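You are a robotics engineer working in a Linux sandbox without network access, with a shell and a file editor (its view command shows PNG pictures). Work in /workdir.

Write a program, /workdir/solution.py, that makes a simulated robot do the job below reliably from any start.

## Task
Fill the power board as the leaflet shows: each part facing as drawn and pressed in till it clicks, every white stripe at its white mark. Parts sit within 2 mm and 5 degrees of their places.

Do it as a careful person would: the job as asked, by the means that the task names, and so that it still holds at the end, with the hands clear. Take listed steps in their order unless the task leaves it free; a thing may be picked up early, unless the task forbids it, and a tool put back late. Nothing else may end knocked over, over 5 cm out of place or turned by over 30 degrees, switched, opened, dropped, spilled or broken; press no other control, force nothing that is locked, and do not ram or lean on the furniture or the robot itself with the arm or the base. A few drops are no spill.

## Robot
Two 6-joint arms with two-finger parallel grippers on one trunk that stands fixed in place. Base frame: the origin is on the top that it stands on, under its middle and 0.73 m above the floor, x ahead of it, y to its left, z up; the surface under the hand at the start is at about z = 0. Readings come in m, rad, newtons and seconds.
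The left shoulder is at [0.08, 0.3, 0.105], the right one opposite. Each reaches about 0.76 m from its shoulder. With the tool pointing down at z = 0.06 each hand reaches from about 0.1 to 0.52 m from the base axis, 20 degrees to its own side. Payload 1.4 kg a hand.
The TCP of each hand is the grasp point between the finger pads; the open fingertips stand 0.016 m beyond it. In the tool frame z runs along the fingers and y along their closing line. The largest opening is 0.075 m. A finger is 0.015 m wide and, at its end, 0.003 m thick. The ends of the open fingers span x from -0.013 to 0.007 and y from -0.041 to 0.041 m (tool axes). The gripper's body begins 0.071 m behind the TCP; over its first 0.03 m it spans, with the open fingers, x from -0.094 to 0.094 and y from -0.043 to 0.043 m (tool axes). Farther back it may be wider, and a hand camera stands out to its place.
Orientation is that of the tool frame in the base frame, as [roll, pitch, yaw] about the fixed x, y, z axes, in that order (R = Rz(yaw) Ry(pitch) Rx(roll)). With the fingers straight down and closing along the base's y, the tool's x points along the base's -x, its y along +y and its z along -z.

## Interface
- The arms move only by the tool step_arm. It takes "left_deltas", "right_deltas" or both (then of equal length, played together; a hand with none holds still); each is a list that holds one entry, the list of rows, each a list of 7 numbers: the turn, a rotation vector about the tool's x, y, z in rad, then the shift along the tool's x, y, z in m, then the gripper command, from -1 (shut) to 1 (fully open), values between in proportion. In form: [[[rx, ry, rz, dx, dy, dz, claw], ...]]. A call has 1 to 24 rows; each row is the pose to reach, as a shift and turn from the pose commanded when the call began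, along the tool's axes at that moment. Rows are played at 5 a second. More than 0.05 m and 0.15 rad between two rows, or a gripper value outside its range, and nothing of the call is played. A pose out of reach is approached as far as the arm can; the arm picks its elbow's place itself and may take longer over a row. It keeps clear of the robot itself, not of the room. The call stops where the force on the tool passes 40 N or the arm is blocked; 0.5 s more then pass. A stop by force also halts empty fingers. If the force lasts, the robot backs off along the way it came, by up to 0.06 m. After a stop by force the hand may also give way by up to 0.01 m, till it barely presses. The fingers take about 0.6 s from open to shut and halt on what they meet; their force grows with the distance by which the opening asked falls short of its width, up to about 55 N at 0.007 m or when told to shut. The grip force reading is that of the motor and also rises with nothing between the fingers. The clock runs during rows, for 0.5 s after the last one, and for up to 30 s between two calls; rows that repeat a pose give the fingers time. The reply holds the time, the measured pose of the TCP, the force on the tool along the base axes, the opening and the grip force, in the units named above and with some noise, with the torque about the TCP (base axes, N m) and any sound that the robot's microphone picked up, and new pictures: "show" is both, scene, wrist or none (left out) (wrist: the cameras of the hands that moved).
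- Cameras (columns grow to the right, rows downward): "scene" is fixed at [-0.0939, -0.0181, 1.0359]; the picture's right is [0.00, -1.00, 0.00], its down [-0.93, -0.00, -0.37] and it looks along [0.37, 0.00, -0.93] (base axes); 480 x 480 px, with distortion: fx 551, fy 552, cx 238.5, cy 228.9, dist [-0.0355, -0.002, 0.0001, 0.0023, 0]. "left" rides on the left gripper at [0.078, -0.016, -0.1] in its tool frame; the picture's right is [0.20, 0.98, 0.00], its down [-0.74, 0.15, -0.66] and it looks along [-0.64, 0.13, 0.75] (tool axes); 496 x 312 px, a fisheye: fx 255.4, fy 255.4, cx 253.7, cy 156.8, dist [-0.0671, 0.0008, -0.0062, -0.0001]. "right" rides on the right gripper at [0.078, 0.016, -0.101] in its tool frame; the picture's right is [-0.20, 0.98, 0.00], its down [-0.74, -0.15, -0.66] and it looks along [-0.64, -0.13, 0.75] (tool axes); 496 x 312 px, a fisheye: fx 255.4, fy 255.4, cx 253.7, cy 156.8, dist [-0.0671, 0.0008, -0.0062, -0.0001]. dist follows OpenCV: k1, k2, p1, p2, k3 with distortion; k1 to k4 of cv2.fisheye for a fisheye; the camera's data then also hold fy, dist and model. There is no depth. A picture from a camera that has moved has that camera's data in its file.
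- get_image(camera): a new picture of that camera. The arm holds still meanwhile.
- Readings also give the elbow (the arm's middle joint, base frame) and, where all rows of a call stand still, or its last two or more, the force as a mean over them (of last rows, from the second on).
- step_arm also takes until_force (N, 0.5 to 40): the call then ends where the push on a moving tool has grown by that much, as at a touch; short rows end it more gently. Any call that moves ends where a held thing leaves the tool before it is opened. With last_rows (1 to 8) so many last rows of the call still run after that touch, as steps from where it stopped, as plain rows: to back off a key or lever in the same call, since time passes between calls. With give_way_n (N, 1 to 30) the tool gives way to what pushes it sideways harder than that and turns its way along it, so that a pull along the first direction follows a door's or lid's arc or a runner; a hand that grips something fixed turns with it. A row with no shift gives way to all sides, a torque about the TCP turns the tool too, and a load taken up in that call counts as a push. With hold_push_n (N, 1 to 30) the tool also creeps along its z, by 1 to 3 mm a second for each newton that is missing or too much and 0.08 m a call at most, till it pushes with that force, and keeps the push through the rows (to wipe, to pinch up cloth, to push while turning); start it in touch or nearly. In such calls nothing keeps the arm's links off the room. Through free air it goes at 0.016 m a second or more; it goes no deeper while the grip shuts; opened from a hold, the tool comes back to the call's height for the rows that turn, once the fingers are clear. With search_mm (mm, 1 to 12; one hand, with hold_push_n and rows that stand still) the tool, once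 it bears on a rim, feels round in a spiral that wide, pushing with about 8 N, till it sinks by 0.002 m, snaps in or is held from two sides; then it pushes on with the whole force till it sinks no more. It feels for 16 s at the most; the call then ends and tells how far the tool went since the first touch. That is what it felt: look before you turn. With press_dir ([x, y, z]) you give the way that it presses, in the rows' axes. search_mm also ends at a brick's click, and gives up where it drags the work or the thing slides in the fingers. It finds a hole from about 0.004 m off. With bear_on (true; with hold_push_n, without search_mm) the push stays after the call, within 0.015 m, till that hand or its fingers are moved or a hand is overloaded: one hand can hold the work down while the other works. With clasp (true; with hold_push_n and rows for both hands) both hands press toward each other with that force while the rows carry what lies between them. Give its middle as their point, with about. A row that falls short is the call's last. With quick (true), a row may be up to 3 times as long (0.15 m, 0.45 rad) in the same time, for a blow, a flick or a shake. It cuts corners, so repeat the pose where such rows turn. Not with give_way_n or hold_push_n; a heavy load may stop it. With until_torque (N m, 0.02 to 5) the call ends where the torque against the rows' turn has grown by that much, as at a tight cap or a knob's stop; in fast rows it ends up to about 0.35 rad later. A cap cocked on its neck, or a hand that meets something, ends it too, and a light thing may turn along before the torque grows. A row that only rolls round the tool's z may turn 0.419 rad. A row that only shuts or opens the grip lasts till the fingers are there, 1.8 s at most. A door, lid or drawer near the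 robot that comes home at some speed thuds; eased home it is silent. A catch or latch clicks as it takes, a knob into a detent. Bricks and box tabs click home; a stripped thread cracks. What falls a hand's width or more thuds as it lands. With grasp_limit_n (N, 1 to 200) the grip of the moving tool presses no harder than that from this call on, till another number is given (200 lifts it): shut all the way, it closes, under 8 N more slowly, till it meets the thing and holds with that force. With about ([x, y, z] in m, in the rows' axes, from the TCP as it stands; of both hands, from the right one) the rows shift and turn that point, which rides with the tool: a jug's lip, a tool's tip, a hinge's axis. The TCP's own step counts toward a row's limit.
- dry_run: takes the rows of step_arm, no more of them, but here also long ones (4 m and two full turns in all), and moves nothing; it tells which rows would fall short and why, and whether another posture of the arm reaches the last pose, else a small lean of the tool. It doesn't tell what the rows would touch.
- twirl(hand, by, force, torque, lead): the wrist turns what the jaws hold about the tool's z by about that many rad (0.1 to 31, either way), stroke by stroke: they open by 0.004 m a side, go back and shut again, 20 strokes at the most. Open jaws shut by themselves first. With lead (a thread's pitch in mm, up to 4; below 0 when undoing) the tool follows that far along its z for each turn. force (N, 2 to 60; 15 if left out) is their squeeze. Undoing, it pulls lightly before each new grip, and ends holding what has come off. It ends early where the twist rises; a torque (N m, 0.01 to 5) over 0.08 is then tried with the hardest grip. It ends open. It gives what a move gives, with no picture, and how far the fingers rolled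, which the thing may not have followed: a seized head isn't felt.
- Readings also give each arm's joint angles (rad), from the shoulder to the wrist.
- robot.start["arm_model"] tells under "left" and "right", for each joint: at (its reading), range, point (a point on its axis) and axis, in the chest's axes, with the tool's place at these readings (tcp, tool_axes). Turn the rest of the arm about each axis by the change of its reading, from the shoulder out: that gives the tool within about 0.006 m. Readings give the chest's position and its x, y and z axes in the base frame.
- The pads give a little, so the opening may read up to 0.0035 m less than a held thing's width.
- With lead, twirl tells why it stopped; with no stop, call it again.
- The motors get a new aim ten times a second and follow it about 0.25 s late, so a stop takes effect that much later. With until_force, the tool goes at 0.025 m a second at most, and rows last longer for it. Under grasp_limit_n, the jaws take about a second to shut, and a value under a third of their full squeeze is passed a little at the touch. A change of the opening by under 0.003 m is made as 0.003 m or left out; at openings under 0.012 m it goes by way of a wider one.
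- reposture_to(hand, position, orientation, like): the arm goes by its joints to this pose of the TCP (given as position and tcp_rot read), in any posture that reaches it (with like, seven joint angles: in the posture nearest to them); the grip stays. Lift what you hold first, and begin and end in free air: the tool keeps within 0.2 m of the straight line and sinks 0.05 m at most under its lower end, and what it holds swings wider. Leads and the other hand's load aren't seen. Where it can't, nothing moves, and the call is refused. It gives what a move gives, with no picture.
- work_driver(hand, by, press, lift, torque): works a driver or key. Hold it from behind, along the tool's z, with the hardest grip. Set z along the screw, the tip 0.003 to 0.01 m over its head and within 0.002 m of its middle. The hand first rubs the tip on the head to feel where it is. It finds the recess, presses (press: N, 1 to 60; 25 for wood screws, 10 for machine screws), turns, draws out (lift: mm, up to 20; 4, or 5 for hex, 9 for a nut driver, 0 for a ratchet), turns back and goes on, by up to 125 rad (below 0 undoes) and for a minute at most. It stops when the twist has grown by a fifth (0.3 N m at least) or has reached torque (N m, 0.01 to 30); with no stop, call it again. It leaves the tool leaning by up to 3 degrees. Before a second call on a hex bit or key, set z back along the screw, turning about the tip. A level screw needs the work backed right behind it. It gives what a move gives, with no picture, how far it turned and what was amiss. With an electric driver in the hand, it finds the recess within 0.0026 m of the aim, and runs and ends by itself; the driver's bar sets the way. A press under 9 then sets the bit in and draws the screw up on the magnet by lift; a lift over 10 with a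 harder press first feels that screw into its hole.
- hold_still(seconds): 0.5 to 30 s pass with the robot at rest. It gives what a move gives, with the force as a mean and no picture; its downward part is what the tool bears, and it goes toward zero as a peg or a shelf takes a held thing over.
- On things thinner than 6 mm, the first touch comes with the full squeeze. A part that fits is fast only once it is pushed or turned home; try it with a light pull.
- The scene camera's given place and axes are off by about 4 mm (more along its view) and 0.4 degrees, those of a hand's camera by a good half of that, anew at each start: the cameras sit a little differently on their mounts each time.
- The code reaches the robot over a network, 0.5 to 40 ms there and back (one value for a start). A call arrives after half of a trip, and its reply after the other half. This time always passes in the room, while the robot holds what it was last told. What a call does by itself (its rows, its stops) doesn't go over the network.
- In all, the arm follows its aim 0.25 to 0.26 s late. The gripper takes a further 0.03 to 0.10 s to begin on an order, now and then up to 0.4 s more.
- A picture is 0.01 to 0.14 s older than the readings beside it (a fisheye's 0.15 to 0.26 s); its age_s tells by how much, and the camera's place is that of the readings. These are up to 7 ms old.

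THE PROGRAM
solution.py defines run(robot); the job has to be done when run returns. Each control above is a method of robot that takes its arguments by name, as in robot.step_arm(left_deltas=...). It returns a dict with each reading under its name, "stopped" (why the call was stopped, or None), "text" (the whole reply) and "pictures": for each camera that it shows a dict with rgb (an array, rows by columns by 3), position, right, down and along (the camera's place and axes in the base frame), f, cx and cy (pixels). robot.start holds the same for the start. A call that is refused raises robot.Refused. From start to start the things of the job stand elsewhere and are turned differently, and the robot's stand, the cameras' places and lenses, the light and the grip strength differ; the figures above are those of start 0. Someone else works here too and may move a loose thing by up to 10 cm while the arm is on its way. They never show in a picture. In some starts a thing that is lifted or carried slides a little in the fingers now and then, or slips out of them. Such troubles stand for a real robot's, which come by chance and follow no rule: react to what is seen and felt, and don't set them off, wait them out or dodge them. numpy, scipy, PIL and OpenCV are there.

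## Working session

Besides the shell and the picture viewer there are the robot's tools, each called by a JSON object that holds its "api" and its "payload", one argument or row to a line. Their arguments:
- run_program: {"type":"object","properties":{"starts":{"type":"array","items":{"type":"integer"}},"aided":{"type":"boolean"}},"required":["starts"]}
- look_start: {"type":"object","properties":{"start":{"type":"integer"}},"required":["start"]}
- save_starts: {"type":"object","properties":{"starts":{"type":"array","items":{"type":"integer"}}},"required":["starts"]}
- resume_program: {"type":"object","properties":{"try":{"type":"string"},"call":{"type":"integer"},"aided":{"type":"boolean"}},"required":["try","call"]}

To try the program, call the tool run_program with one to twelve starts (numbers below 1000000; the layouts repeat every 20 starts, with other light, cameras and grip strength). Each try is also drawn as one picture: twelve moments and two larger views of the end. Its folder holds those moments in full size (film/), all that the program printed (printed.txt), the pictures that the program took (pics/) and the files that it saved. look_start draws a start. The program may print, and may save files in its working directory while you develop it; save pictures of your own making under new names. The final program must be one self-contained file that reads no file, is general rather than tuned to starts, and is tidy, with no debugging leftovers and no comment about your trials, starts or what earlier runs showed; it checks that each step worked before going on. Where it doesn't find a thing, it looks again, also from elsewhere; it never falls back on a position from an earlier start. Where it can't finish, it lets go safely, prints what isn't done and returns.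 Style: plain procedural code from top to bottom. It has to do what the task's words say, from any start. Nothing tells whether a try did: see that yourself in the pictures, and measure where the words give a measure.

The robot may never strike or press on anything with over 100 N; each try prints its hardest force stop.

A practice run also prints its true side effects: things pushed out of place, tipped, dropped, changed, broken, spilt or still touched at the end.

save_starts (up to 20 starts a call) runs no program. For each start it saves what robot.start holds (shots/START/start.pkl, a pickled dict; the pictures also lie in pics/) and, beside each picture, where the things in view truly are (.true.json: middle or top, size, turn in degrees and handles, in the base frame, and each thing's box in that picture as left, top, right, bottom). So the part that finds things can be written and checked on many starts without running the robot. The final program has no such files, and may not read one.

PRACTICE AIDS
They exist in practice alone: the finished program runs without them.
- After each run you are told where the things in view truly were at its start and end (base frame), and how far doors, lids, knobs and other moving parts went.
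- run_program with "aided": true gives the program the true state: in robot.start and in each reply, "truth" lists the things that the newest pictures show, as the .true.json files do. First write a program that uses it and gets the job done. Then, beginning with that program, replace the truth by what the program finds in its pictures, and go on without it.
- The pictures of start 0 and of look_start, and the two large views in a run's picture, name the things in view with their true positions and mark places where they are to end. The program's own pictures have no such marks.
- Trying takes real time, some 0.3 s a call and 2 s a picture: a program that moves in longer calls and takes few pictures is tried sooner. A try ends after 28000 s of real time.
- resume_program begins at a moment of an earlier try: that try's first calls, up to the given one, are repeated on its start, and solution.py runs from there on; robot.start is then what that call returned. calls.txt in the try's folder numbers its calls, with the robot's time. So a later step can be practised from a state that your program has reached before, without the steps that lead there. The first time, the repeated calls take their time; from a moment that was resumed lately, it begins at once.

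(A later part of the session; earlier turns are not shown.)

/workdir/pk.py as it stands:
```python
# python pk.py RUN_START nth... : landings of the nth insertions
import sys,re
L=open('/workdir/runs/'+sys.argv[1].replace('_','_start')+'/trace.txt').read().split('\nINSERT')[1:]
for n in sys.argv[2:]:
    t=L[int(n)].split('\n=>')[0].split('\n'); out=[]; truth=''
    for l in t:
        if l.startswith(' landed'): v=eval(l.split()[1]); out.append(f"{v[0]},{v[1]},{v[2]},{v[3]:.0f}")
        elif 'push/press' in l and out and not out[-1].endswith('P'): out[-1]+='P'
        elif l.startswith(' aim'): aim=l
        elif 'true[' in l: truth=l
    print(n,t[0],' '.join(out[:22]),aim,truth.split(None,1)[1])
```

```bash
cd /workdir; for s in 0 4 5 6 7 10; do grep -h -B1 "stopped in row" runs/017_start$s/trace.txt | sed -E "s/the commanded.*'\]//; s/\['stops[^]]*\]//; s/ +/ /g; s/\(hand on something outside\)//; s/stopped in//; s/the arm was//" | cut -c1-150 | grep -v "^--" | head -4; echo; done; grep -h "stopped in row" runs/017_start*/trace.txt | awk '{print $2}' | sort | uniq -c
```

```text
 214.5 push/press r p[311.4,-17.4,38.0] e[2,174,118,22,-8,-1] f[0.2,-0.9,37.9] w8.5
 215.1 push/press  row 1 (right hand):  blocked ; r p[313.9,-15.0,46.1] e[0,0,0,0,0,0] f[-0.2,-0.4,3.6] w8.5
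 227.6 push/press r p[308.0,-21.5,40.5] e[1,153,106,16,-5,-1] f[-0.2,-1.3,35.7] w8.7
 228.9 push/press  row 4 (right hand):  blocked ; r p[311.1,-19.6,48.0] e[0,0,0,0,0,0] f[-0.3,1.1,4.6] w8.7

 177.7 push/press r p[237.7,129.3,35.4] e[3,155,104,39,5,-2] f[0.0,1.1,29.6] w8.6
 179.0 push/press  row 4 (right hand):  blocked ; r p[238.2,133.0,44.3] e[0,0,0,0,0,0] f[0.4,0.7,2.7] w8.6
 190.3 push/press r p[235.6,130.3,38.2] e[0,142,82,49,-2,1] f[0.5,2.2,27.3] w8.6
 191.9 push/press  row 4 (right hand):  blocked ; r p[237.6,133.0,44.1] e[0,0,0,0,0,0] f[-0.2,1.7,3.0] w8.6

 245.5 push/press r p[310.4,-17.3,36.6] e[2,155,115,75,-88,16] f[1.2,0.1,33.3] w8.6
 247.3 push/press  row 4 (right hand):  blocked ; r p[314.3,-13.7,42.6] e[0,0,0,0,0,0] f[-0.8,0.1,3.1] w8.6
 261.5 push/press r p[309.9,-17.0,34.9] e[1,156,115,71,-88,17] f[-0.3,-0.1,36.7] w8.6
 262.7 push/press  row 4 (right hand):  blocked ; r p[314.6,-13.7,42.7] e[0,0,0,0,0,0] f[0.0,-0.6,2.7] w8.6

 409.7 push/press r p[280.4,80.9,32.1] e[6,182,117,120,-70,17] f[1.0,1.2,32.1] w8.4
 410.8 push/press  row 3 (right hand):  blocked ; r p[284.5,85.3,41.8] e[0,0,0,0,0,0] f[0.7,0.5,3.6] w8.4
 423.5 push/press r p[279.8,81.2,32.1] e[4,162,101,122,-68,19] f[1.2,1.3,33.5] w8.4
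 424.6 push/press  row 3 (right hand):  blocked ; r p[284.4,85.3,41.7] e[0,0,0,0,0,0] f[1.2,1.9,3.9] w8.4


 253.9 push/press r p[292.1,85.0,41.3] e[4,183,96,-39,-42,0] f[2.1,0.3,33.6] w14.8
 254.6 push/press  row 1 (right hand):  blocked; r p[294.1,87.2,50.2] e[0,0,0,0,0,0] f[0.7,0.7,3.8] w14.8
 267.6 push/press r p[291.9,85.2,40.9] e[3,173,65,-14,-40,1] f[0.6,-4.6,31.0] w14.8
 268.2 push/press  row 1 (right hand):  blocked; r p[294.3,87.3,49.6] e[0,0,0,0,0,0] f[-0.5,0.4,3.5] w14.8

      4 follow/travel
    319 push/press
```

```bash
cd /workdir; python pk.py 017_10 4 10 11;  python pk.py 017_4 14 | cut -c1-600; python pk.py 017_6 7 8 9 14 22; grep -n "^INSERT" runs/017_start10/trace.txt | awk '{print NR-1,$2,$3}' | tr '\n' ';'
```

```text
4  left relay 814.7 -1.7,2.5,2.6,-28P -3.1,2.3,2.9,-27P 3.7,0.5,2.9,-4 0.4,-0.7,4.7,-1 2.1,0.9,2.8,6 2.6,-0.4,2.7,2 1.0,-0.4,4.2,1 1.1,-0.0,4.0,0 1.0,0.9,3.9,11 1.0,0.5,3.8,5 1.4,-0.1,3.7,-3 -1.0,0.1,2.1,-2P -1.1,0.1,2.1,-3P 0.9,0.1,3.9,-3 -2.1,-0.1,2.1,-6P -2.3,-0.2,2.1,-8P -2.2,1.1,2.4,-9P -2.4,1.1,2.4,-10P 0.3,-0.7,4.1,0P 0.5,-0.1,2.4,-1P  aim [0.2,0.1,0.4,-2.4] relay s0.84 t[0.5,-1.1,0.0] d[0.9,0.3,-0.5]  true[-2,0,2]y-91t4
10  left relay 2582.3 -3.4,8.9,4.7,-8 -0.1,4.5,4.7,-2 1.7,3.5,4.6,-0 1.3,0.4,6.2,3 0.9,-0.3,6.4,2 1.0,-0.2,6.4,-2 1.0,-0.3,6.4,0 0.9,-0.1,6.2,4 1.0,-0.5,6.5,2 -2.3,-0.5,4.7,-7P -1.9,-0.6,4.7,-14P -1.5,-0.6,4.7,-4 -1.5,-0.2,4.8,0P -1.6,-0.1,4.8,-4P -0.8,-1.1,4.6,-1 0.7,-0.3,6.5,4 0.8,-0.3,6.5,0 -1.6,-0.1,4.8,-0 -1.0,0.7,4.8,-2 -1.2,1.2,4.7,-5 0.9,-0.4,6.5,-2 -1.3,0.1,4.7,-7  aim [-0.3,-0.0,0.1,1.1] relay s0.36 t[-0.3,0.5,0.0] d[-0.1,-0.1,-0.0]  true[0,0,0]y-91t1
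11  left relay 2702.1 -2.7,3.2,4.9,-23 0.6,-0.3,6.0,4 0.6,-0.3,6.4,2 0.7,-0.1,5.9,5 0.7,-0.4,6.5,-2 -1.9,-0.4,4.9,1 0.6,-0.1,6.3,5 -1.9,-0.1,4.8,-1 0.7,-0.2,6.5,1 -2.5,-0.4,4.8,-1P -2.3,-0.4,4.9,-5P -2.0,-0.6,4.7,2 -1.7,0.3,4.7,-2 -1.1,-0.2,4.7,3 0.8,0.0,5.8,8 0.8,0.1,5.8,-1 -2.1,0.4,5.0,-4 -1.4,-0.1,4.8,-4 0.9,0.1,6.3,3 -1.5,0.5,4.8,-5 -0.8,1.0,4.7,-0 0.9,-0.2,6.3,6  aim [-0.4,-0.0,-0.4,-0.3] relay s0.40 t[-0.1,0.1,0.1] d[0.4,0.1,-0.2]  true[-1,0,-1]y-91t1
14  left relay 2209.8 -10.8,-2.6,5.1,-28 -6.0,-1.8,4.9,-5 -3.2,-1.2,4.8,-4 -2.6,-1.1,4.7,-0 -1.4,-0.2,4.6,-4 -0.2,-1.1,4.8,7 1.3,-0.1,5.8,8 -1.3,-0.4,4.6,4 -0.3,-1.1,4.6,9 -0.7,-0.4,4.6,4 1.2,-0.1,5.1,3 -1.3,-0.3,4.5,3 1.1,0.2,4.3,2 1.0,0.2,4.3,2 0.8,0.1,4.4,2 0.4,-0.2,5.0,-3 -1.7,-0.7,4.4,-2 0.2,0.0,4.8,-1 0.2,-0.1,5.5,-8 -0.2,0.1,4.8,1 -0.7,0.2,5.0,2 -0.9,-0.0,5.8,-2  aim [0.3,0.6,-0.4,2.2] relay s0.59 t[-0.5,-3.1,0.2] d[0.3,-0.0,0.6]  true[0,0,-1]y-91t2
7  right relay 602.4 -0.5,-0.5,1.6,2P -0.7,-0.5,1.4,2P  aim [0.0,-0.0,-0.0,-0.2] relay s0.84 t[0.1,-0.0,0.2] d[0.0,-0.1,-0.0]  true[1,-1,3]y-90t4
8  left relay 712.7 -0.3,-1.3,2.1,-6P -0.2,-1.4,1.8,-6P 1.9,-0.3,3.6,0 1.8,0.0,3.5,-2 -0.1,-0.0,1.7,-4P 0.1,-0.0,1.4,-5P 0.1,1.3,1.5,0P 0.2,1.2,1.3,0P 2.2,0.5,2.5,7P 2.1,0.4,0.8,7P  aim [1.1,0.4,-0.6,6.1] relay s0.71 t[0.2,0.3,0.0] d[-0.1,0.1,-0.0]  true[-2,0,3]y-90t2
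9  left terminal block 843.6 -0.2,-0.4,1.1,0P -0.1,-0.5,-0.8,-1P  aim [-0.0,0.0,0.0,0.0] termi s0.60 t[-0.2,-0.2,-0.3] d[0.2,-0.5,-0.3]  true[0,1,1]y-90t1
14  right choke 1460.8 -1.2,0.1,4.5,-2 0.8,-0.1,1.2,-5P -0.6,0.1,-2.0,-4P  aim [0.5,-0.1,-0.4,-0.1] choke s0.54 t[0.2,-0.9,-0.6] d[-0.0,0.1,0.7]  true[0,0,2]y90t5
22  left transformer 2357.8 -1.0,0.0,1.7,1P -0.6,0.2,0.7,0P  aim [-0.0,0.0,-0.0,-0.3] trans s0.80 t[-1.1,-0.9,-0.4] d[0.4,-0.0,-0.4]  true[0,0,0]y-91t1
0 right fuse;1 right fuse;2 right relay;3 right relay;4 left relay;5 right relay;6 right relay;7 right relay;8 right relay;9 left relay;10 left relay;11 left relay;
```

```bash
cd /workdir && wc -l src/*.py dev.py solution.py && ls
```

```text
   213 src/00_head.py
   113 src/05_shapes.py
   172 src/10_board.py
   101 src/15_sight.py
   141 src/20_calib.py
   154 src/25_room.py
   225 src/30_motion.py
    95 src/40_things.py
   182 src/45_looking.py
   238 src/50_grasps.py
   238 src/60_handling.py
    48 src/70_job.py
   101 dev.py
    34 solution.py
  2055 total
__pycache__
an1.py
ba.py
ba2.py
build.py
cal1.pkl
cal1.py
cal2.pkl
cal2.py
cal3.py
cal4.pkl
cam.py
carve.py
crops.py
dev.py
dev_old.py
dry.py
ed.py
exp_insert.py
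fake.py
fitdev.py
fits.pkl
fv.py
kin.py
lib.py
mosaic.png
nth.py
obs.pkl
obs.py
ortho.py
pics
pk.py
plan1.py
plot.py
runs
shots
show.py
sock.py
solution.py
src
start0
t1.py
t10.py
t11.py
t12.py
t13.py
t14.py
t15.py
t16.py
t17.py
t2.py
t3.py
t4.py
t5.py
t6.py
t7.py
t8.py
t9.py
tr.sh
truth.py
v
```

```bash
cd /workdir && cat src/00_head.py src/05_shapes.py src/10_board.py
```

```text
"""Fills the power board: finds each part, turns it upright from hand to hand and presses it home."""
from functools import cache
from types import SimpleNamespace as Record

import cv2
import numpy as np
from scipy import ndimage
from scipy.linalg import block_diag
from scipy.spatial import ConvexHull
from scipy.spatial.transform import Rotation

MM = 0.001
HANDS = ("left", "right")
SIDE = {"left": 1, "right": -1}
OTHER = {"left": "right", "right": "left"}
X, Y, Z = np.eye(3)
now = Record(base={hand: np.eye(4) for hand in HANDS})


# ---------------------------------------------------------------- geometry

def turn(vector):
    return cv2.Rodrigues(np.asarray(vector, float))[0]


def turn_vector(R):
    v = np.array([R[2, 1] - R[1, 2], R[0, 2] - R[2, 0], R[1, 0] - R[0, 1]]) / 2
    sine, cosine = np.linalg.norm(v), (np.trace(R) - 1) / 2
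    if cosine < -0.95:
        return Rotation.from_matrix(R).as_rotvec()
    return v * np.arctan2(sine, cosine) / max(sine, 1e-12)


def turns(axis, angles):
    """Rotation matrices about one of the axes 0, 1, 2 for an array of angles."""
    i, j = (axis + 1) % 3, (axis + 2) % 3
    R = np.zeros(np.shape(angles) + (3, 3))
    R[..., axis, axis] = 1
    R[..., i, i] = R[..., j, j] = np.cos(angles)
    R[..., j, i] = np.sin(angles)
    R[..., i, j] = -R[..., j, i]
    return R


def pose(R=np.eye(3), p=(0, 0, 0)):
    R, p = np.asarray(R, float), np.asarray(p, float)
    M = np.zeros(np.broadcast_shapes(R.shape[:-2], p.shape[:-1]) + (4, 4))
    M[..., :3, :3], M[..., :3, 3], M[..., 3, 3] = R, p, 1
    return M


def shift(p):
    return pose(p=p)


def inverse(M):
    R = np.swapaxes(M[..., :3, :3], -1, -2)
    return pose(R, -(R @ M[..., :3, 3:])[..., 0])


def carry(M, points):
    """Points moved by one pose or by each of a stack of poses."""
    moved = np.asarray(points) @ np.swapaxes(M[..., :3, :3], -1, -2)
    return moved + (M[:3, 3] if M.ndim == 2 else M[..., None, :3, 3])


def nudge(v):
    return pose(turn(v[:3]), v[3:])


def gap(A, B):
    """The turn and shift that lead from pose A to pose B, along A's axes."""
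    D = inverse(A) @ B
    return np.r_[turn_vector(D[:3, :3]), D[:3, 3]]


def carry_nudge(M):
    """The matrix that takes a small nudge of a frame into the nudge of a pose M that rides on it."""
    R = M[:3, :3].T
    return np.block([[R, np.zeros((3, 3))], [R @ np.cross(np.eye(3), M[:3, 3]).T, R]])


def unit(v):
    v = np.asarray(v, float)
    return v / (np.linalg.norm(v, axis=-1, keepdims=True) + 1e-12)


def frame(z, x):
    z = unit(z)
    x = unit(x - z * np.sum(x * z, -1, keepdims=True))
    return np.stack(np.broadcast_arrays(x, np.cross(z, x), z), -1)


def grid(*values):
    """Every combination of the values, one array for each argument."""
    return [a.ravel() for a in np.meshgrid(*values, indexing="ij")]


# ---------------------------------------------------------------- arm kinematics

LIMITS = np.array([[-2.583, 3.019], [-1.535, 2.059], [0.035, 3.054], [-1.535, 1.535], [0.035, 3.106], [-2.059, 2.059]])
UPPER_ARM, FOREARM, WRIST, TOOL = 0.264, np.array([0.245, 0, 0.06]), 0.074, np.array([0.044, 0, 0.16626])


def shoulder(hand):
    return np.array([0.06, 0.3 * SIDE[hand], 0.1048])


def links(hand, q):
    """The frames of the six joints and of the tool."""
    s, q = SIDE[hand], np.asarray(q)
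    steps = [now.base[hand] @ pose(turns(2, -s * q[..., 0]), shoulder(hand)),
             pose(turns(1, q[..., 1]), [0.02, 0, 0]),
             pose(turns(1, q[..., 2] - np.pi / 2), [0, 0, UPPER_ARM]),
             pose(turns(1, q[..., 3]), FOREARM),
             pose(turns(2, s * (q[..., 4] - np.pi / 2)), [WRIST, 0, 0]),
             pose(turns(1, np.pi / 2) @ turns(2, -s * q[..., 5])),
             shift(TOOL)]
    frames = steps[:1]
    for step in steps[1:]:
        frames.append(frames[-1] @ step)
    return frames


def tool_pose(hand, q):
    return links(hand, q)[-1]


def joints_for(hand, G):
    """Joint angles for one tool pose or a stack of them; NaN out of reach."""
    s, G = SIDE[hand], inverse(now.base[hand]) @ G
    wrist = G[..., :3, 3] - G[..., :3, :3] @ TOOL - shoulder(hand)
    heading = np.arctan2(wrist[..., 1], wrist[..., 0])
    R = turns(2, -heading) @ G[..., :3, :3]
    pitch, yaw = np.arctan2(-R[..., 2, 2], R[..., 0, 2]), np.arcsin(np.clip(R[..., 1, 2], -1, 1))
    pitch = np.where(pitch < -np.pi / 2, pitch + 2 * np.pi, pitch)
    out = np.hypot(wrist[..., 0], wrist[..., 1]) - 0.02 - WRIST * np.cos(pitch)
    up = wrist[..., 2] + WRIST * np.sin(pitch)
    span = np.hypot(out, up)
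    cosine = (span ** 2 + UPPER_ARM ** 2 - FOREARM @ FOREARM) / (2 * span * UPPER_ARM)
    upper = np.arctan2(up, out) + np.arccos(np.where(abs(cosine) < 1, cosine, np.nan))
    fore = np.arctan2(up - UPPER_ARM * np.sin(upper), out - UPPER_ARM * np.cos(upper)) - np.arctan2(FOREARM[2], FOREARM[0])
    rest = np.swapaxes(turns(1, pitch) @ turns(2, yaw) @ turns(1, np.pi / 2), -1, -2) @ R
    roll = np.arctan2(rest[..., 1, 0], rest[..., 0, 0])
    return np.stack([-s * heading, np.pi / 2 - upper, upper - fore, pitch + fore, np.pi / 2 + s * yaw, -s * roll], -1)


def jacobian(hand, q, at):
    """How the joints turn and shift a frame that rides on the tool, along that frame's axes."""
    s, frames = SIDE[hand], links(hand, q)
    axes = np.array([k * F[:3, i] for F, i, k in zip(frames, (2, 1, 1, 1, 2, 2), (-s, 1, 1, 1, s, -s))])
    arms = at[:3, 3] - np.array([F[:3, 3] for F in frames[:6]])
    return np.r_[(axes @ at[:3, :3]).T, (np.cross(axes, arms) @ at[:3, :3]).T]


# ---------------------------------------------------------------- cameras

def given_place(picture):
    return pose(frame(picture["along"], np.asarray(picture["right"])), picture["position"])


def project(lens, P):
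    """Pixels of points that are given in the camera's frame."""
    k, x, y, z = lens["dist"], P[..., 0], P[..., 1], P[..., 2]
    if lens["model"] == "fisheye":
        r = np.hypot(x, y) + 1e-12
        t = np.arctan2(r, z)
        t2 = t * t
        s = np.where(t < 1.25, t * (1 + t2 * (k[0] + t2 * (k[1] + t2 * (k[2] + t2 * k[3])))), 9) / r
        x, y = s * x, s * y
    else:
        z = np.maximum(z, 1e-3)
        x, y = x / z, y / z
        r2 = np.minimum(x * x + y * y, 2)
        s = 1 + r2 * (k[0] + r2 * (k[1] + r2 * k[4]))
        x, y = x * s + 2 * k[2] * x * y + k[3] * (r2 + 2 * x * x), y * s + k[2] * (r2 + 2 * y * y) + 2 * k[3] * x * y
    return np.stack([lens["cx"] + lens["f"] * x, lens["cy"] + lens["fy"] * y], -1)


def rays(lens, pixels):
    """Unit directions, in the camera's frame, in which the pixels look."""
    k = lens["dist"]
    x, y = (pixels[..., 0] - lens["cx"]) / lens["f"], (pixels[..., 1] - lens["cy"]) / lens["fy"]
    d = t = np.hypot(x, y) + 1e-12
    for _ in range(8):
        t2 = np.minimum(t * t, 1.8)
        t = d / (1 + t2 * (k[0] + t2 * (k[1] + (t2 * (k[2] + t2 * k[3]) if lens["model"] == "fisheye" else 0))))
    if lens["model"] != "fisheye":
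        t = np.arctan(t)
    return np.stack([np.sin(t) * x / d, np.sin(t) * y / d, np.cos(t)], -1)


def pixel_jacobian(lens, P):
    """How the pixels of points in the camera's frame change as the points move."""
    here = project(lens, P)
    return np.stack([(project(lens, P + 1e-6 * axis) - here) / 1e-6 for axis in np.eye(3)], -1)


def motion_jacobian(points):
    """How points move under a small turn and shift of their frame."""
    J = np.zeros(points.shape + (6,))
    for i, axis in enumerate(np.eye(3)):
        J[..., i], J[..., 3 + i] = np.cross(axis, points), axis
    return J


def sample(image, pixels, how=cv2.INTER_LINEAR):
    """The image's values at an array of pixels; zero outside."""
    flat = np.asarray(pixels, np.float32).reshape(-1, 2)
    padded = np.zeros((len(flat) // 512 + 1, 512, 2), np.float32)
    padded.reshape(-1, 2)[:len(flat)] = flat
    values = cv2.remap(image, padded, None, how).reshape((-1,) + image.shape[2:])
    return values[:len(flat)].reshape(pixels.shape[:-1] + image.shape[2:])


# ---------------------------------------------------------------- the parts (mm; they stand as on the board, front toward -x)

# Each paint's mean and spread of log(red / green), log(blue / green) and log(green / the bench's grey).
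PAINTS = {"blue": (-0.44, 0.5, -0.65, 0.17, 0.13, 0.3), "navy": (-0.03, 0.19, -1.05, 0.05, 0.08, 0.4), "orange": (0.64, -0.66, -0.55, 0.12, 0.22, 0.28),
          "red": (0.95, 0.06, -1.1, 0.3, 0.08, 0.35), "yellow": (0.17, -0.92, -0.2, 0.05, 0.25, 0.3), "gold": (0.36, -0.4, -0.3, 0.15, 0.18, 0.28),
          "winding": (0.15, -0.35, -0.85, 0.32, 0.15, 0.4), "black": (0, 0.03, -1.3, 0.04, 0.06, 0.4), "white": (-0.01, 0.02, 0, 0.04, 0.06, 0.3),
          "cream": (0.03, -0.045, 0.12, 0.02, 0.025, 0.25), "metal": (-0.015, 0.03, -0.3, 0.03, 0.04, 0.42),
          "pink": (0.3, 0.1, -0.2, 0.06, 0.05, 0.25), "slate": (-0.01, 0.08, -0.7, 0.03, 0.04, 0.25)}


def box(paint, xs, ys, zs):
    return paint, np.stack(grid(xs, ys, zs), -1)


def rod(paint, axis, middle, radius, ends, sides=16, arc=(0, 360)):
    """A round bar, or a slice of one, along an axis; middle holds its other two coordinates."""
    angle, along = grid(np.radians(np.linspace(*arc, sides + 1)), ends)
    return paint, np.insert(np.stack([np.cos(angle), np.sin(angle)], -1) * radius + middle, axis, along, 1)


def pins(*places):
    return [rod("metal", 2, place, 0.65, (-5, 0), 4) for place in places]


def rounded_box(paint, xs, ys, zs, radius):
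    inner = box(paint, *[(low + radius, high - radius) for low, high in (xs, ys, zs)])[1]
    return paint, (inner[:, None] + radius * unit(np.stack(grid(*[(-1, 0, 1)] * 3), -1))).reshape(-1, 3)


SHAPES = {
    "fuse": [rod("cream", 1, (0, 5), 4.8, (-10, 10)), rod("metal", 1, (0, 5), 5.15, (-19, -10)), rod("metal", 1, (0, 5), 5.15, (10, 19))],
    "relay": [box("blue", (-8, 8), (-14.5, 14.5), (0, 22)), box("white", (-7, 7), (9.5, 13.3), (21, 22.2)), *pins((4, 10), (-4, 10), (0, -10))],
    "terminal block": [box("orange", (-8, 8), (-16, 16), (0, 20)), *pins((3, -10.16), (3, 0), (3, 10.16)),
                       *[rod("metal", 2, (2, y), 2.8, (19, 20.3), 8) for y in (-10.16, 0, 10.16)],
                       *[box("black", (-8.2, -7), (y - 3, y + 3), (4, 11)) for y in (-10.16, 0, 10.16)]],
    "choke": [box("black", (-9, 9), (-16, 16), (0, 3)), rod("winding", 0, (0, 18.3), 14.6, (-6, 6), 20), rod("black", 0, (0, 18.3), 5, (-6.1, 6.1), 8), *pins((0, 9), (0, -9))],
    "transformer": [box("black", (-16, 16), (-21, 21), (0, 5)), box("black", (-8, 8), (-21, 21), (5, 38)),
                    rounded_box("yellow", (-15, 15), (-14.5, 14.5), (9, 32), 4), box("white", (-16.2, -12), (-4, 4), (0.5, 5.2)),
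                    *pins((11, 7), (11, -7), (-11, 14), (-11, -14))],
    "control card": [box("red", (-0.8, 0.8), (-27, 27), (0, 40)), box("gold", (-1, 1), (-26, 26), (0.2, 7)),
                     box("metal", (-10, -0.8), (-17, 17), (13, 35))],
    "rectifier": [box("metal", (-8, -4), (-25, 25), (0, 40)), box("black", (-13, -8), (-15, 15), (1, 25)), *pins((6, 18), (6, -18), (-9, 0)),
                  *[box("metal", (-4, 13), (y - 0.8, y + 0.8), (0, 40)) for y in np.linspace(-24.2, 24.2, 9)]],
    "capacitor": [rod("navy", 2, (0, 0), 17.5, (0, 50), 24), rod("white", 2, (0, 0), 17.7, (1, 49.5), 4, (156, 204)),
                  rod("metal", 2, (0, 0), 13.5, (49, 50.2), 20), box("white", (-17.3, -11), (-6, 6), (49, 50.4)), *pins((5, 0), (-5, 0))],
    "pink pad": [box("pink", (-105, 105), (-60, 60), (0, 12))],
    "grey pad": [box("slate", (-105, 105), (-60, 60), (0, 12))],
}


def solid(points):
    """The planes of a convex solid, its faces as triangles with their normals, and its edges with the normals beside them."""
    hull = ConvexHull(points)
    normals, edges = hull.equations[:, :3], []
    for face, (corners, neighbours) in enumerate(zip(hull.simplices, hull.neighbors)):
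        edges += [[*points[np.delete(corners, k)], normals[face], normals[beside]] for k, beside in enumerate(neighbours)
                  if beside > face and normals[face] @ normals[beside] < 0.9999]
    return np.unique(hull.equations.round(7), axis=0), points[hull.simplices], normals, np.array(edges)


def hidden(model, points, eye):
    """Which points the part itself hides from the eye."""
    inside, pace = model.planes[:, :3] @ points.T + model.planes[:, 3:] + 0.00006, model.planes[:, :3] @ (eye - points).T + 1e-12
    enter = np.maximum.reduceat(np.where(pace < 0, -inside / pace, 0), model.starts)
    leave = np.minimum.reduceat(np.where(pace > 0, -inside / pace, 1), model.starts)
    return (enter < leave).any(0)


def showing_edges(model, eye):
    """Which edge points show from the eye: those of the outline and of sharp bends."""
    facing = np.einsum("nkd,nd->nk", model.beside, unit(eye - model.edge)) > 0
    return ((facing[:, 0] != facing[:, 1]) | (facing.all(1) & model.sharp)) & ~hidden(model, model.edge, eye)


def sphere_points(count):
    k = np.arange(count) + 0.5
    z, angle = 1 - 2 * k / count, k * 2.39996
    return np.stack([np.sqrt(1 - z * z) * np.cos(angle), np.sqrt(1 - z * z) * np.sin(angle), z], -1)


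SIGHT_LINES = sphere_points(150)


@cache
def model_of(kind):
    """Points on the part's skin and edges, and how much of each shows from every side."""
    chance, planes, skin, edge = np.random.default_rng(0), [], [], []
    corners = np.concatenate([points for _, points in SHAPES[kind]]) * MM
    low, high = corners.min(0), corners.max(0)
    size = np.linalg.norm(high - low)
    for paint, points in SHAPES[kind]:
        faces, triangles, normals, edges = solid(points * MM)
        planes.append(faces)
        areas = np.linalg.norm(np.cross(triangles[:, 1] - triangles[:, 0], triangles[:, 2] - triangles[:, 0]), axis=1) / 2
        count = int(np.clip(220 * areas.sum() / size ** 2, 12, 1500 / len(SHAPES[kind])))
        k = np.searchsorted(np.cumsum(areas), (np.arange(count) + 0.5) / count * areas.sum())
        spots = np.einsum("nk,nkd->nd", chance.dirichlet([1.5] * 3, count), triangles[k])
        skin += [[*spot, *normal, areas.sum() / count, list(PAINTS).index(paint)] for spot, normal in zip(spots, normals[k])]
        for a, b, one, other in edges:
            length = np.linalg.norm(b - a)
            count = int(length / size * 22 + 0.7)
            edge += [[*a + (b - a) * (i + 0.5) / count, *unit(b - a), *one, *other, length / count] for i in range(count)]
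    skin, edge = np.array(skin), np.array(edge)
    model = Record(kind=kind, corners=corners, low=low, high=high, middle=(low + high) / 2, size=size, planes=np.concatenate(planes),
                   starts=np.cumsum([0] + [len(p) for p in planes[:-1]]), skin=skin[:, :3], paint=skin[:, 7].astype(int), edge=edge[:, :3],
                   along=edge[:, 3:6], beside=edge[:, 6:12].reshape(-1, 2, 3), sharp=(edge[:, 6:9] * edge[:, 9:12]).sum(1) < 0.5)
    eyes = model.middle + 0.2 * SIGHT_LINES
    model.skin_shown = np.array([skin[:, 6] * (skin[:, 3:6] @ line).clip(0) * ~hidden(model, model.skin, eye) for line, eye in zip(SIGHT_LINES, eyes)])
    model.edge_shown = np.array([edge[:, 12] * np.linalg.norm(np.cross(model.along, line), axis=1) * showing_edges(model, eye)
                                 for line, eye in zip(SIGHT_LINES, eyes)])
    return model


# ---------------------------------------------------------------- the board's print (mm; x away from the robot, y to the left)

BOARD_TOP = 0.021
HOLES = [(54, 83), (44, 83), (54, 38), (44, 38), (54, -7), (44, -7), (55, -54), (55, -90), (40, -72), (7, 82), (7, 68),
         (-15, 89), (-15, 61), (-2, 17), (-2, -1), (-49, 97), (-57, 97), (-53, 77), (-49, 54), (-57, 54), (-53, 34),
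         (-52, -67.8), (-52, -78), (-52, -88.1)]
OUTLINES = [(49, -72, 14.8, 25.8), (-4, 75, 16.8, 21.8), (-2, 8, 9.8, 16.8), (-53, 87, 8.8, 15.3), (-53, 44, 8.8, 15.3),
            (-55, -78, 8.8, 16.8)]
WHITE_BARS = [(-23.5, 75, 2.1, 5), (-53, 105, 9, 1.9), (-53, 62, 9, 1.9)]
CIRCLES = [(49, 83), (49, 38), (49, -7)]
TRACKS = [(7.6, [(55, 95), (55, -54)]), (7.6, [(43, 95), (43, -30), (36, -40), (36, -72)]), (4.6, [(43, 82), (7, 82)]),
          (4.6, [(7, 68), (7, 40), (-2, 30), (-2, 17)]), (4.6, [(-2, -1), (-2, -20), (6, -26), (43, -26)]),
          (3.8, [(-15, 89), (-26, 97), (-49, 97)]), (3.8, [(-15, 61), (-26, 54), (-49, 54)]),
          (4.6, [(-53, 77), (-34, 68), (-34, 8)]), (4.6, [(-53, 34), (-53, 22), (-61, 12), (-61, 8)]),
          (4.6, [(-34, -34), (-34, -70), (-42, -78), (-52, -78)]), (4.6, [(-61, -34), (-61, -50), (-52, -58), (-52, -68)])]
SMALL_CHIPS = [(16, -40 - 7 * i) for i in range(8)] + [(-2 - 5 * i, 36) for i in range(3)]
LETTERS = [(69, 103, 4), (69, 60, 4.3), (69, 15, 4.3), (67, -38, 6.8), (-16, 46, 4), (-17, 8, 4), (-20, -66, 9), (-28, -39, 4),
           (-68, -39, 4), (-67, 87, 4.5), (-67, 44, 4.5), (-69, -78, 9.5)]
PRINT_SPAN, PRINT_STEP = np.array([90, 130]), 0.5


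def draw_print():
    """The board from above, as a colour picture."""
    fine = 4
    scale = fine / PRINT_STEP
    image = np.full((int(2 * PRINT_SPAN[0] * scale), int(2 * PRINT_SPAN[1] * scale), 3), 95, np.uint8)

    def at(points):
        return np.round(((PRINT_SPAN - np.array(points, float))[:, ::-1] * scale + (fine - 1) / 2) * 16).astype(np.int32)

    def fill(points, colour):
        cv2.fillPoly(image, [at(points)], colour, shift=4)

    def rectangle(x, y, dx, dy):
        return [(x - dx, y - dy), (x - dx, y + dy), (x + dx, y + dy), (x + dx, y - dy)]

    def arc(x, y, r, half=np.pi):
        return [(x - r * np.cos(a), y + r * np.sin(a)) for a in np.linspace(-half, half, 60)]

    def stroke(points, closed, colour, width):
        cv2.polylines(image, [at(points)], closed, colour, int(width * scale), shift=4)

    white = (205, 210, 205)
    fill(rectangle(0, 0, 75, 110), (38, 88, 58))
    for width, points in TRACKS:
        stroke(points, False, (46, 114, 74), width)
    fill(rectangle(49, 97.2, 12, 2.2), (38, 88, 58))
    for x, y, dx, dy in OUTLINES:
        stroke(rectangle(x, y, dx, dy), True, white, 0.6)
    for bar in WHITE_BARS:
        fill(rectangle(*bar), white)
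    for x, y in CIRCLES:
        stroke(arc(x, y, 18.3), True, white, 0.5)
        fill(arc(x, y, 23.5, 0.42) + arc(x, y, 11, 0.42)[::-1], white)
    for x, y in SMALL_CHIPS:
        fill(rectangle(x, y, 0.9, 1.7), (30, 36, 32))
    for x, y, dy in LETTERS:
        fill(rectangle(x, y, 2.4, dy), (120, 150, 130))
    for x, y in HOLES:
        fill(arc(x, y, 2.9), (175, 178, 175))
        fill(arc(x, y, 1.45), (25, 25, 25))
    for side in (-1, 1):
        fill(rectangle(0, side * 114, 60, 6.5), (120, 124, 130))
    fill(rectangle(-8, -66, 5, 31), (190, 186, 170))
    return cv2.resize(image, None, fx=1 / fine, fy=1 / fine, interpolation=cv2.INTER_AREA).astype(np.float32)


def print_marks():
    """Middle and half width of the places of the print that are matched in pictures."""
    corners = [(x + i * dx, y + j * dy) for x, y, dx, dy in OUTLINES for i in (-1, 1) for j in (-1, 1) if y + j * dy < 100]
    wedges = [(x - r, y + j * w) for x, y in CIRCLES for r, w in ((21.5, 9), (12, 4)) for j in (-1, 1)]
    crossings = [(x + 6 * i, y + 17.5 * j) for x, y in CIRCLES for i in (-1, 1) for j in (-1, 1)]
    others = [(-23.5, 75), (7, 40), (-2, -20), (-34, 68), (-34, 54), (-42, -76), (-60, -50), (16, -47), (16, -75), (-7, 36)]
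    return [(x, y, 4) for x, y in HOLES + corners + wedges] + [(x, y, 6) for x, y in crossings + others]


PRINT, MARKS = draw_print(), print_marks()
PRINT_GREY = PRINT[..., :2].mean(-1)


def from_above(lens, image, camera, span, step):
    """The image as it lies on the plane z = 0 of the frame in which the camera's pose is given."""
    rows, columns = np.round(2 * np.array(span) / step).astype(int)
    xs, ys = np.meshgrid(*[top - step * (4 * np.arange(-1, n // 4 + 2) + 1.5) for top, n in zip(span, (rows, columns))], indexing="ij")
    pixels = project(lens, carry(inverse(camera), np.stack([xs, ys, 0 * xs], -1).reshape(-1, 3) * MM)).reshape(xs.shape + (2,))
    return cv2.remap(image, cv2.resize(pixels.astype(np.float32), None, fx=4, fy=4)[4:rows + 4, 4:columns + 4], None, cv2.INTER_LINEAR)


def greenness(rgb):
    return np.clip((rgb[..., 1] - np.maximum(rgb[..., 0], rgb[..., 2])) / (rgb[..., 1] + 10), -0.05, 0.3)


def print_search(view, camera, reach, headings, heights):
    """The camera's pose over the board at which the green of the picture best matches the board, and that match."""
    wanted = cv2.resize(greenness(PRINT), None, fx=0.25, fy=0.25, interpolation=cv2.INTER_AREA)
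    green, best = cv2.GaussianBlur(greenness(view.rgb), (0, 0), 0.7), (-1, camera)
    for heading, height in zip(*grid(headings, heights)):
        trial = pose(turn(heading * Z), height * Z) @ camera
        match = cv2.matchTemplate(from_above(view.lens, green, trial, PRINT_SPAN + reach, 2), wanted, cv2.TM_CCOEFF_NORMED)
        if match.max() > best[0]:
            cell = np.unravel_index(match.argmax(), match.shape)
            best = match.max(), shift(np.r_[2 * np.array(cell) - reach, 0] * MM) @ trial
    return best


def print_matches(view, camera, reach):
    """Marks of the print that are found within reach (mm) of where they are expected: points, pixels, quality."""
    above = from_above(view.lens, view.grey, camera, PRINT_SPAN, PRINT_STEP)
    free = from_above(view.lens, view.free, camera, PRINT_SPAN, PRINT_STEP)
    w, found = int(reach / PRINT_STEP), []
    for x, y, half in MARKS:
        r, c, h = *np.round((PRINT_SPAN - (x, y)) / PRINT_STEP).astype(int), int(half / PRINT_STEP)
        point = np.r_[PRINT_SPAN - np.array([r, c]) * PRINT_STEP, 0] * MM
        line = camera[:3, 3] - point
        grain = np.linalg.norm(line) / view.lens["f"] / (PRINT_STEP * MM) / np.sqrt(max(unit(line)[2], 0.01))
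        if min(r, c) < h + w or free[r - h:r + h + 1, c - h:c + h + 1].min() < 0.9 or grain > 6:
            continue
        patch = cv2.GaussianBlur(PRINT_GREY[r - h - 6:r + h + 7, c - h - 6:c + h + 7], (0, 0), 0.65 * grain)[6:-6, 6:-6]
        match = cv2.matchTemplate(above[r - h - w:r + h + w + 1, c - h - w:c + h + w + 1], patch, cv2.TM_CCOEFF_NORMED)
        i, j = np.unravel_index(match.argmax(), match.shape)
        if match[i, j] > 0.75 and 0 < i < match.shape[0] - 1 and 0 < j < match.shape[1] - 1:
            off = np.array([i - w + peak(*match[i - 1:i + 2, j]), j - w + peak(*match[i, j - 1:j + 2]), 0])
            found.append([*point, *project(view.lens, carry(inverse(camera), point - off * PRINT_STEP * MM)), match[i, j]])
    found = np.array(found).reshape(-1, 6)
    return found[:, :3], found[:, 3:5], found[:, 5]


def peak(before, at, after):
    """Where the top of a parabola through three values lies."""
    return (before - after) / (2 * (before + after - 2 * at) - 1e-9)


def fit_camera(lens, camera, spread, points, pixels, quality):
    """The camera's pose from matched points and an expected pose; the points' information, their pull and their number."""
    fitted, trust = camera, np.linalg.inv(spread)
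    noise = 0.12 + 1.2 * (1 - quality)
    for tolerance in (1000, 30, 12, 8, 5, 3, 2, 2, 2):
        seen = carry(inverse(fitted), points)
        miss = (pixels - project(lens, seen)) / noise[:, None]
        weight = 1 / (1 + (miss ** 2).sum(1) / tolerance ** 2) ** 2
        J = -pixel_jacobian(lens, seen) @ motion_jacobian(seen) / noise[:, None, None]
        told = np.einsum("n,nai,naj->ij", weight, J, J)
        pull = np.einsum("n,nai,na->i", weight, J, miss)
        fitted = fitted @ nudge(np.linalg.solve(told + trust, pull + trust @ gap(fitted, camera)))
    return fitted, told, trust @ gap(camera, fitted), int((weight > 0.3).sum())


def register(view, camera, spread):
    """Fits the camera's pose over the board to the print, from an expected pose with the given covariance."""
    J = motion_jacobian(inverse(camera)[:3, 3])
    doubt = np.sqrt(np.trace(J @ spread @ J.T)) / MM
    best, starts, reaches, leeway = (camera, np.zeros((6, 6)), np.zeros(6), 0), [camera], (3.5, 1.5), spread
    if (from_above(view.lens, greenness(view.rgb), camera, PRINT_SPAN, 4) > 0.12).mean() < (0.15 if doubt > 4 else 0.02):
        return best
    if doubt > 4:
        reach = 2 * int(min(doubt + 4, 25))
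        found = print_search(view, camera, reach, np.arange(-2, 3) * reach / 1200, np.array([-1, 0, 1]) * reach / 4000)[1]
        around = np.array([(0, 0, 0), (1, 1, 0), (-1, -1, 0), (1, -1, 0), (-1, 1, 0)]) * 0.006
        starts = [shift(step) @ start for step in around for start in (found, camera)]
        reaches, leeway = (6, 4, 2.5, 1.5), np.diag([0.06] * 3 + [0.02] * 3) ** 2
    for start in starts:
        result = (start,)
        for reach in reaches:
            result = fit_camera(view.lens, start, leeway, *print_matches(view, result[0], reach))
        miss = gap(camera, result[0])
        if result[3] > best[3] and miss @ np.linalg.solve(spread, miss) < 150 and (doubt <= 4 or result[3] >= 18):
            best = result
        if best[3] >= 30:
            break
    return best
```

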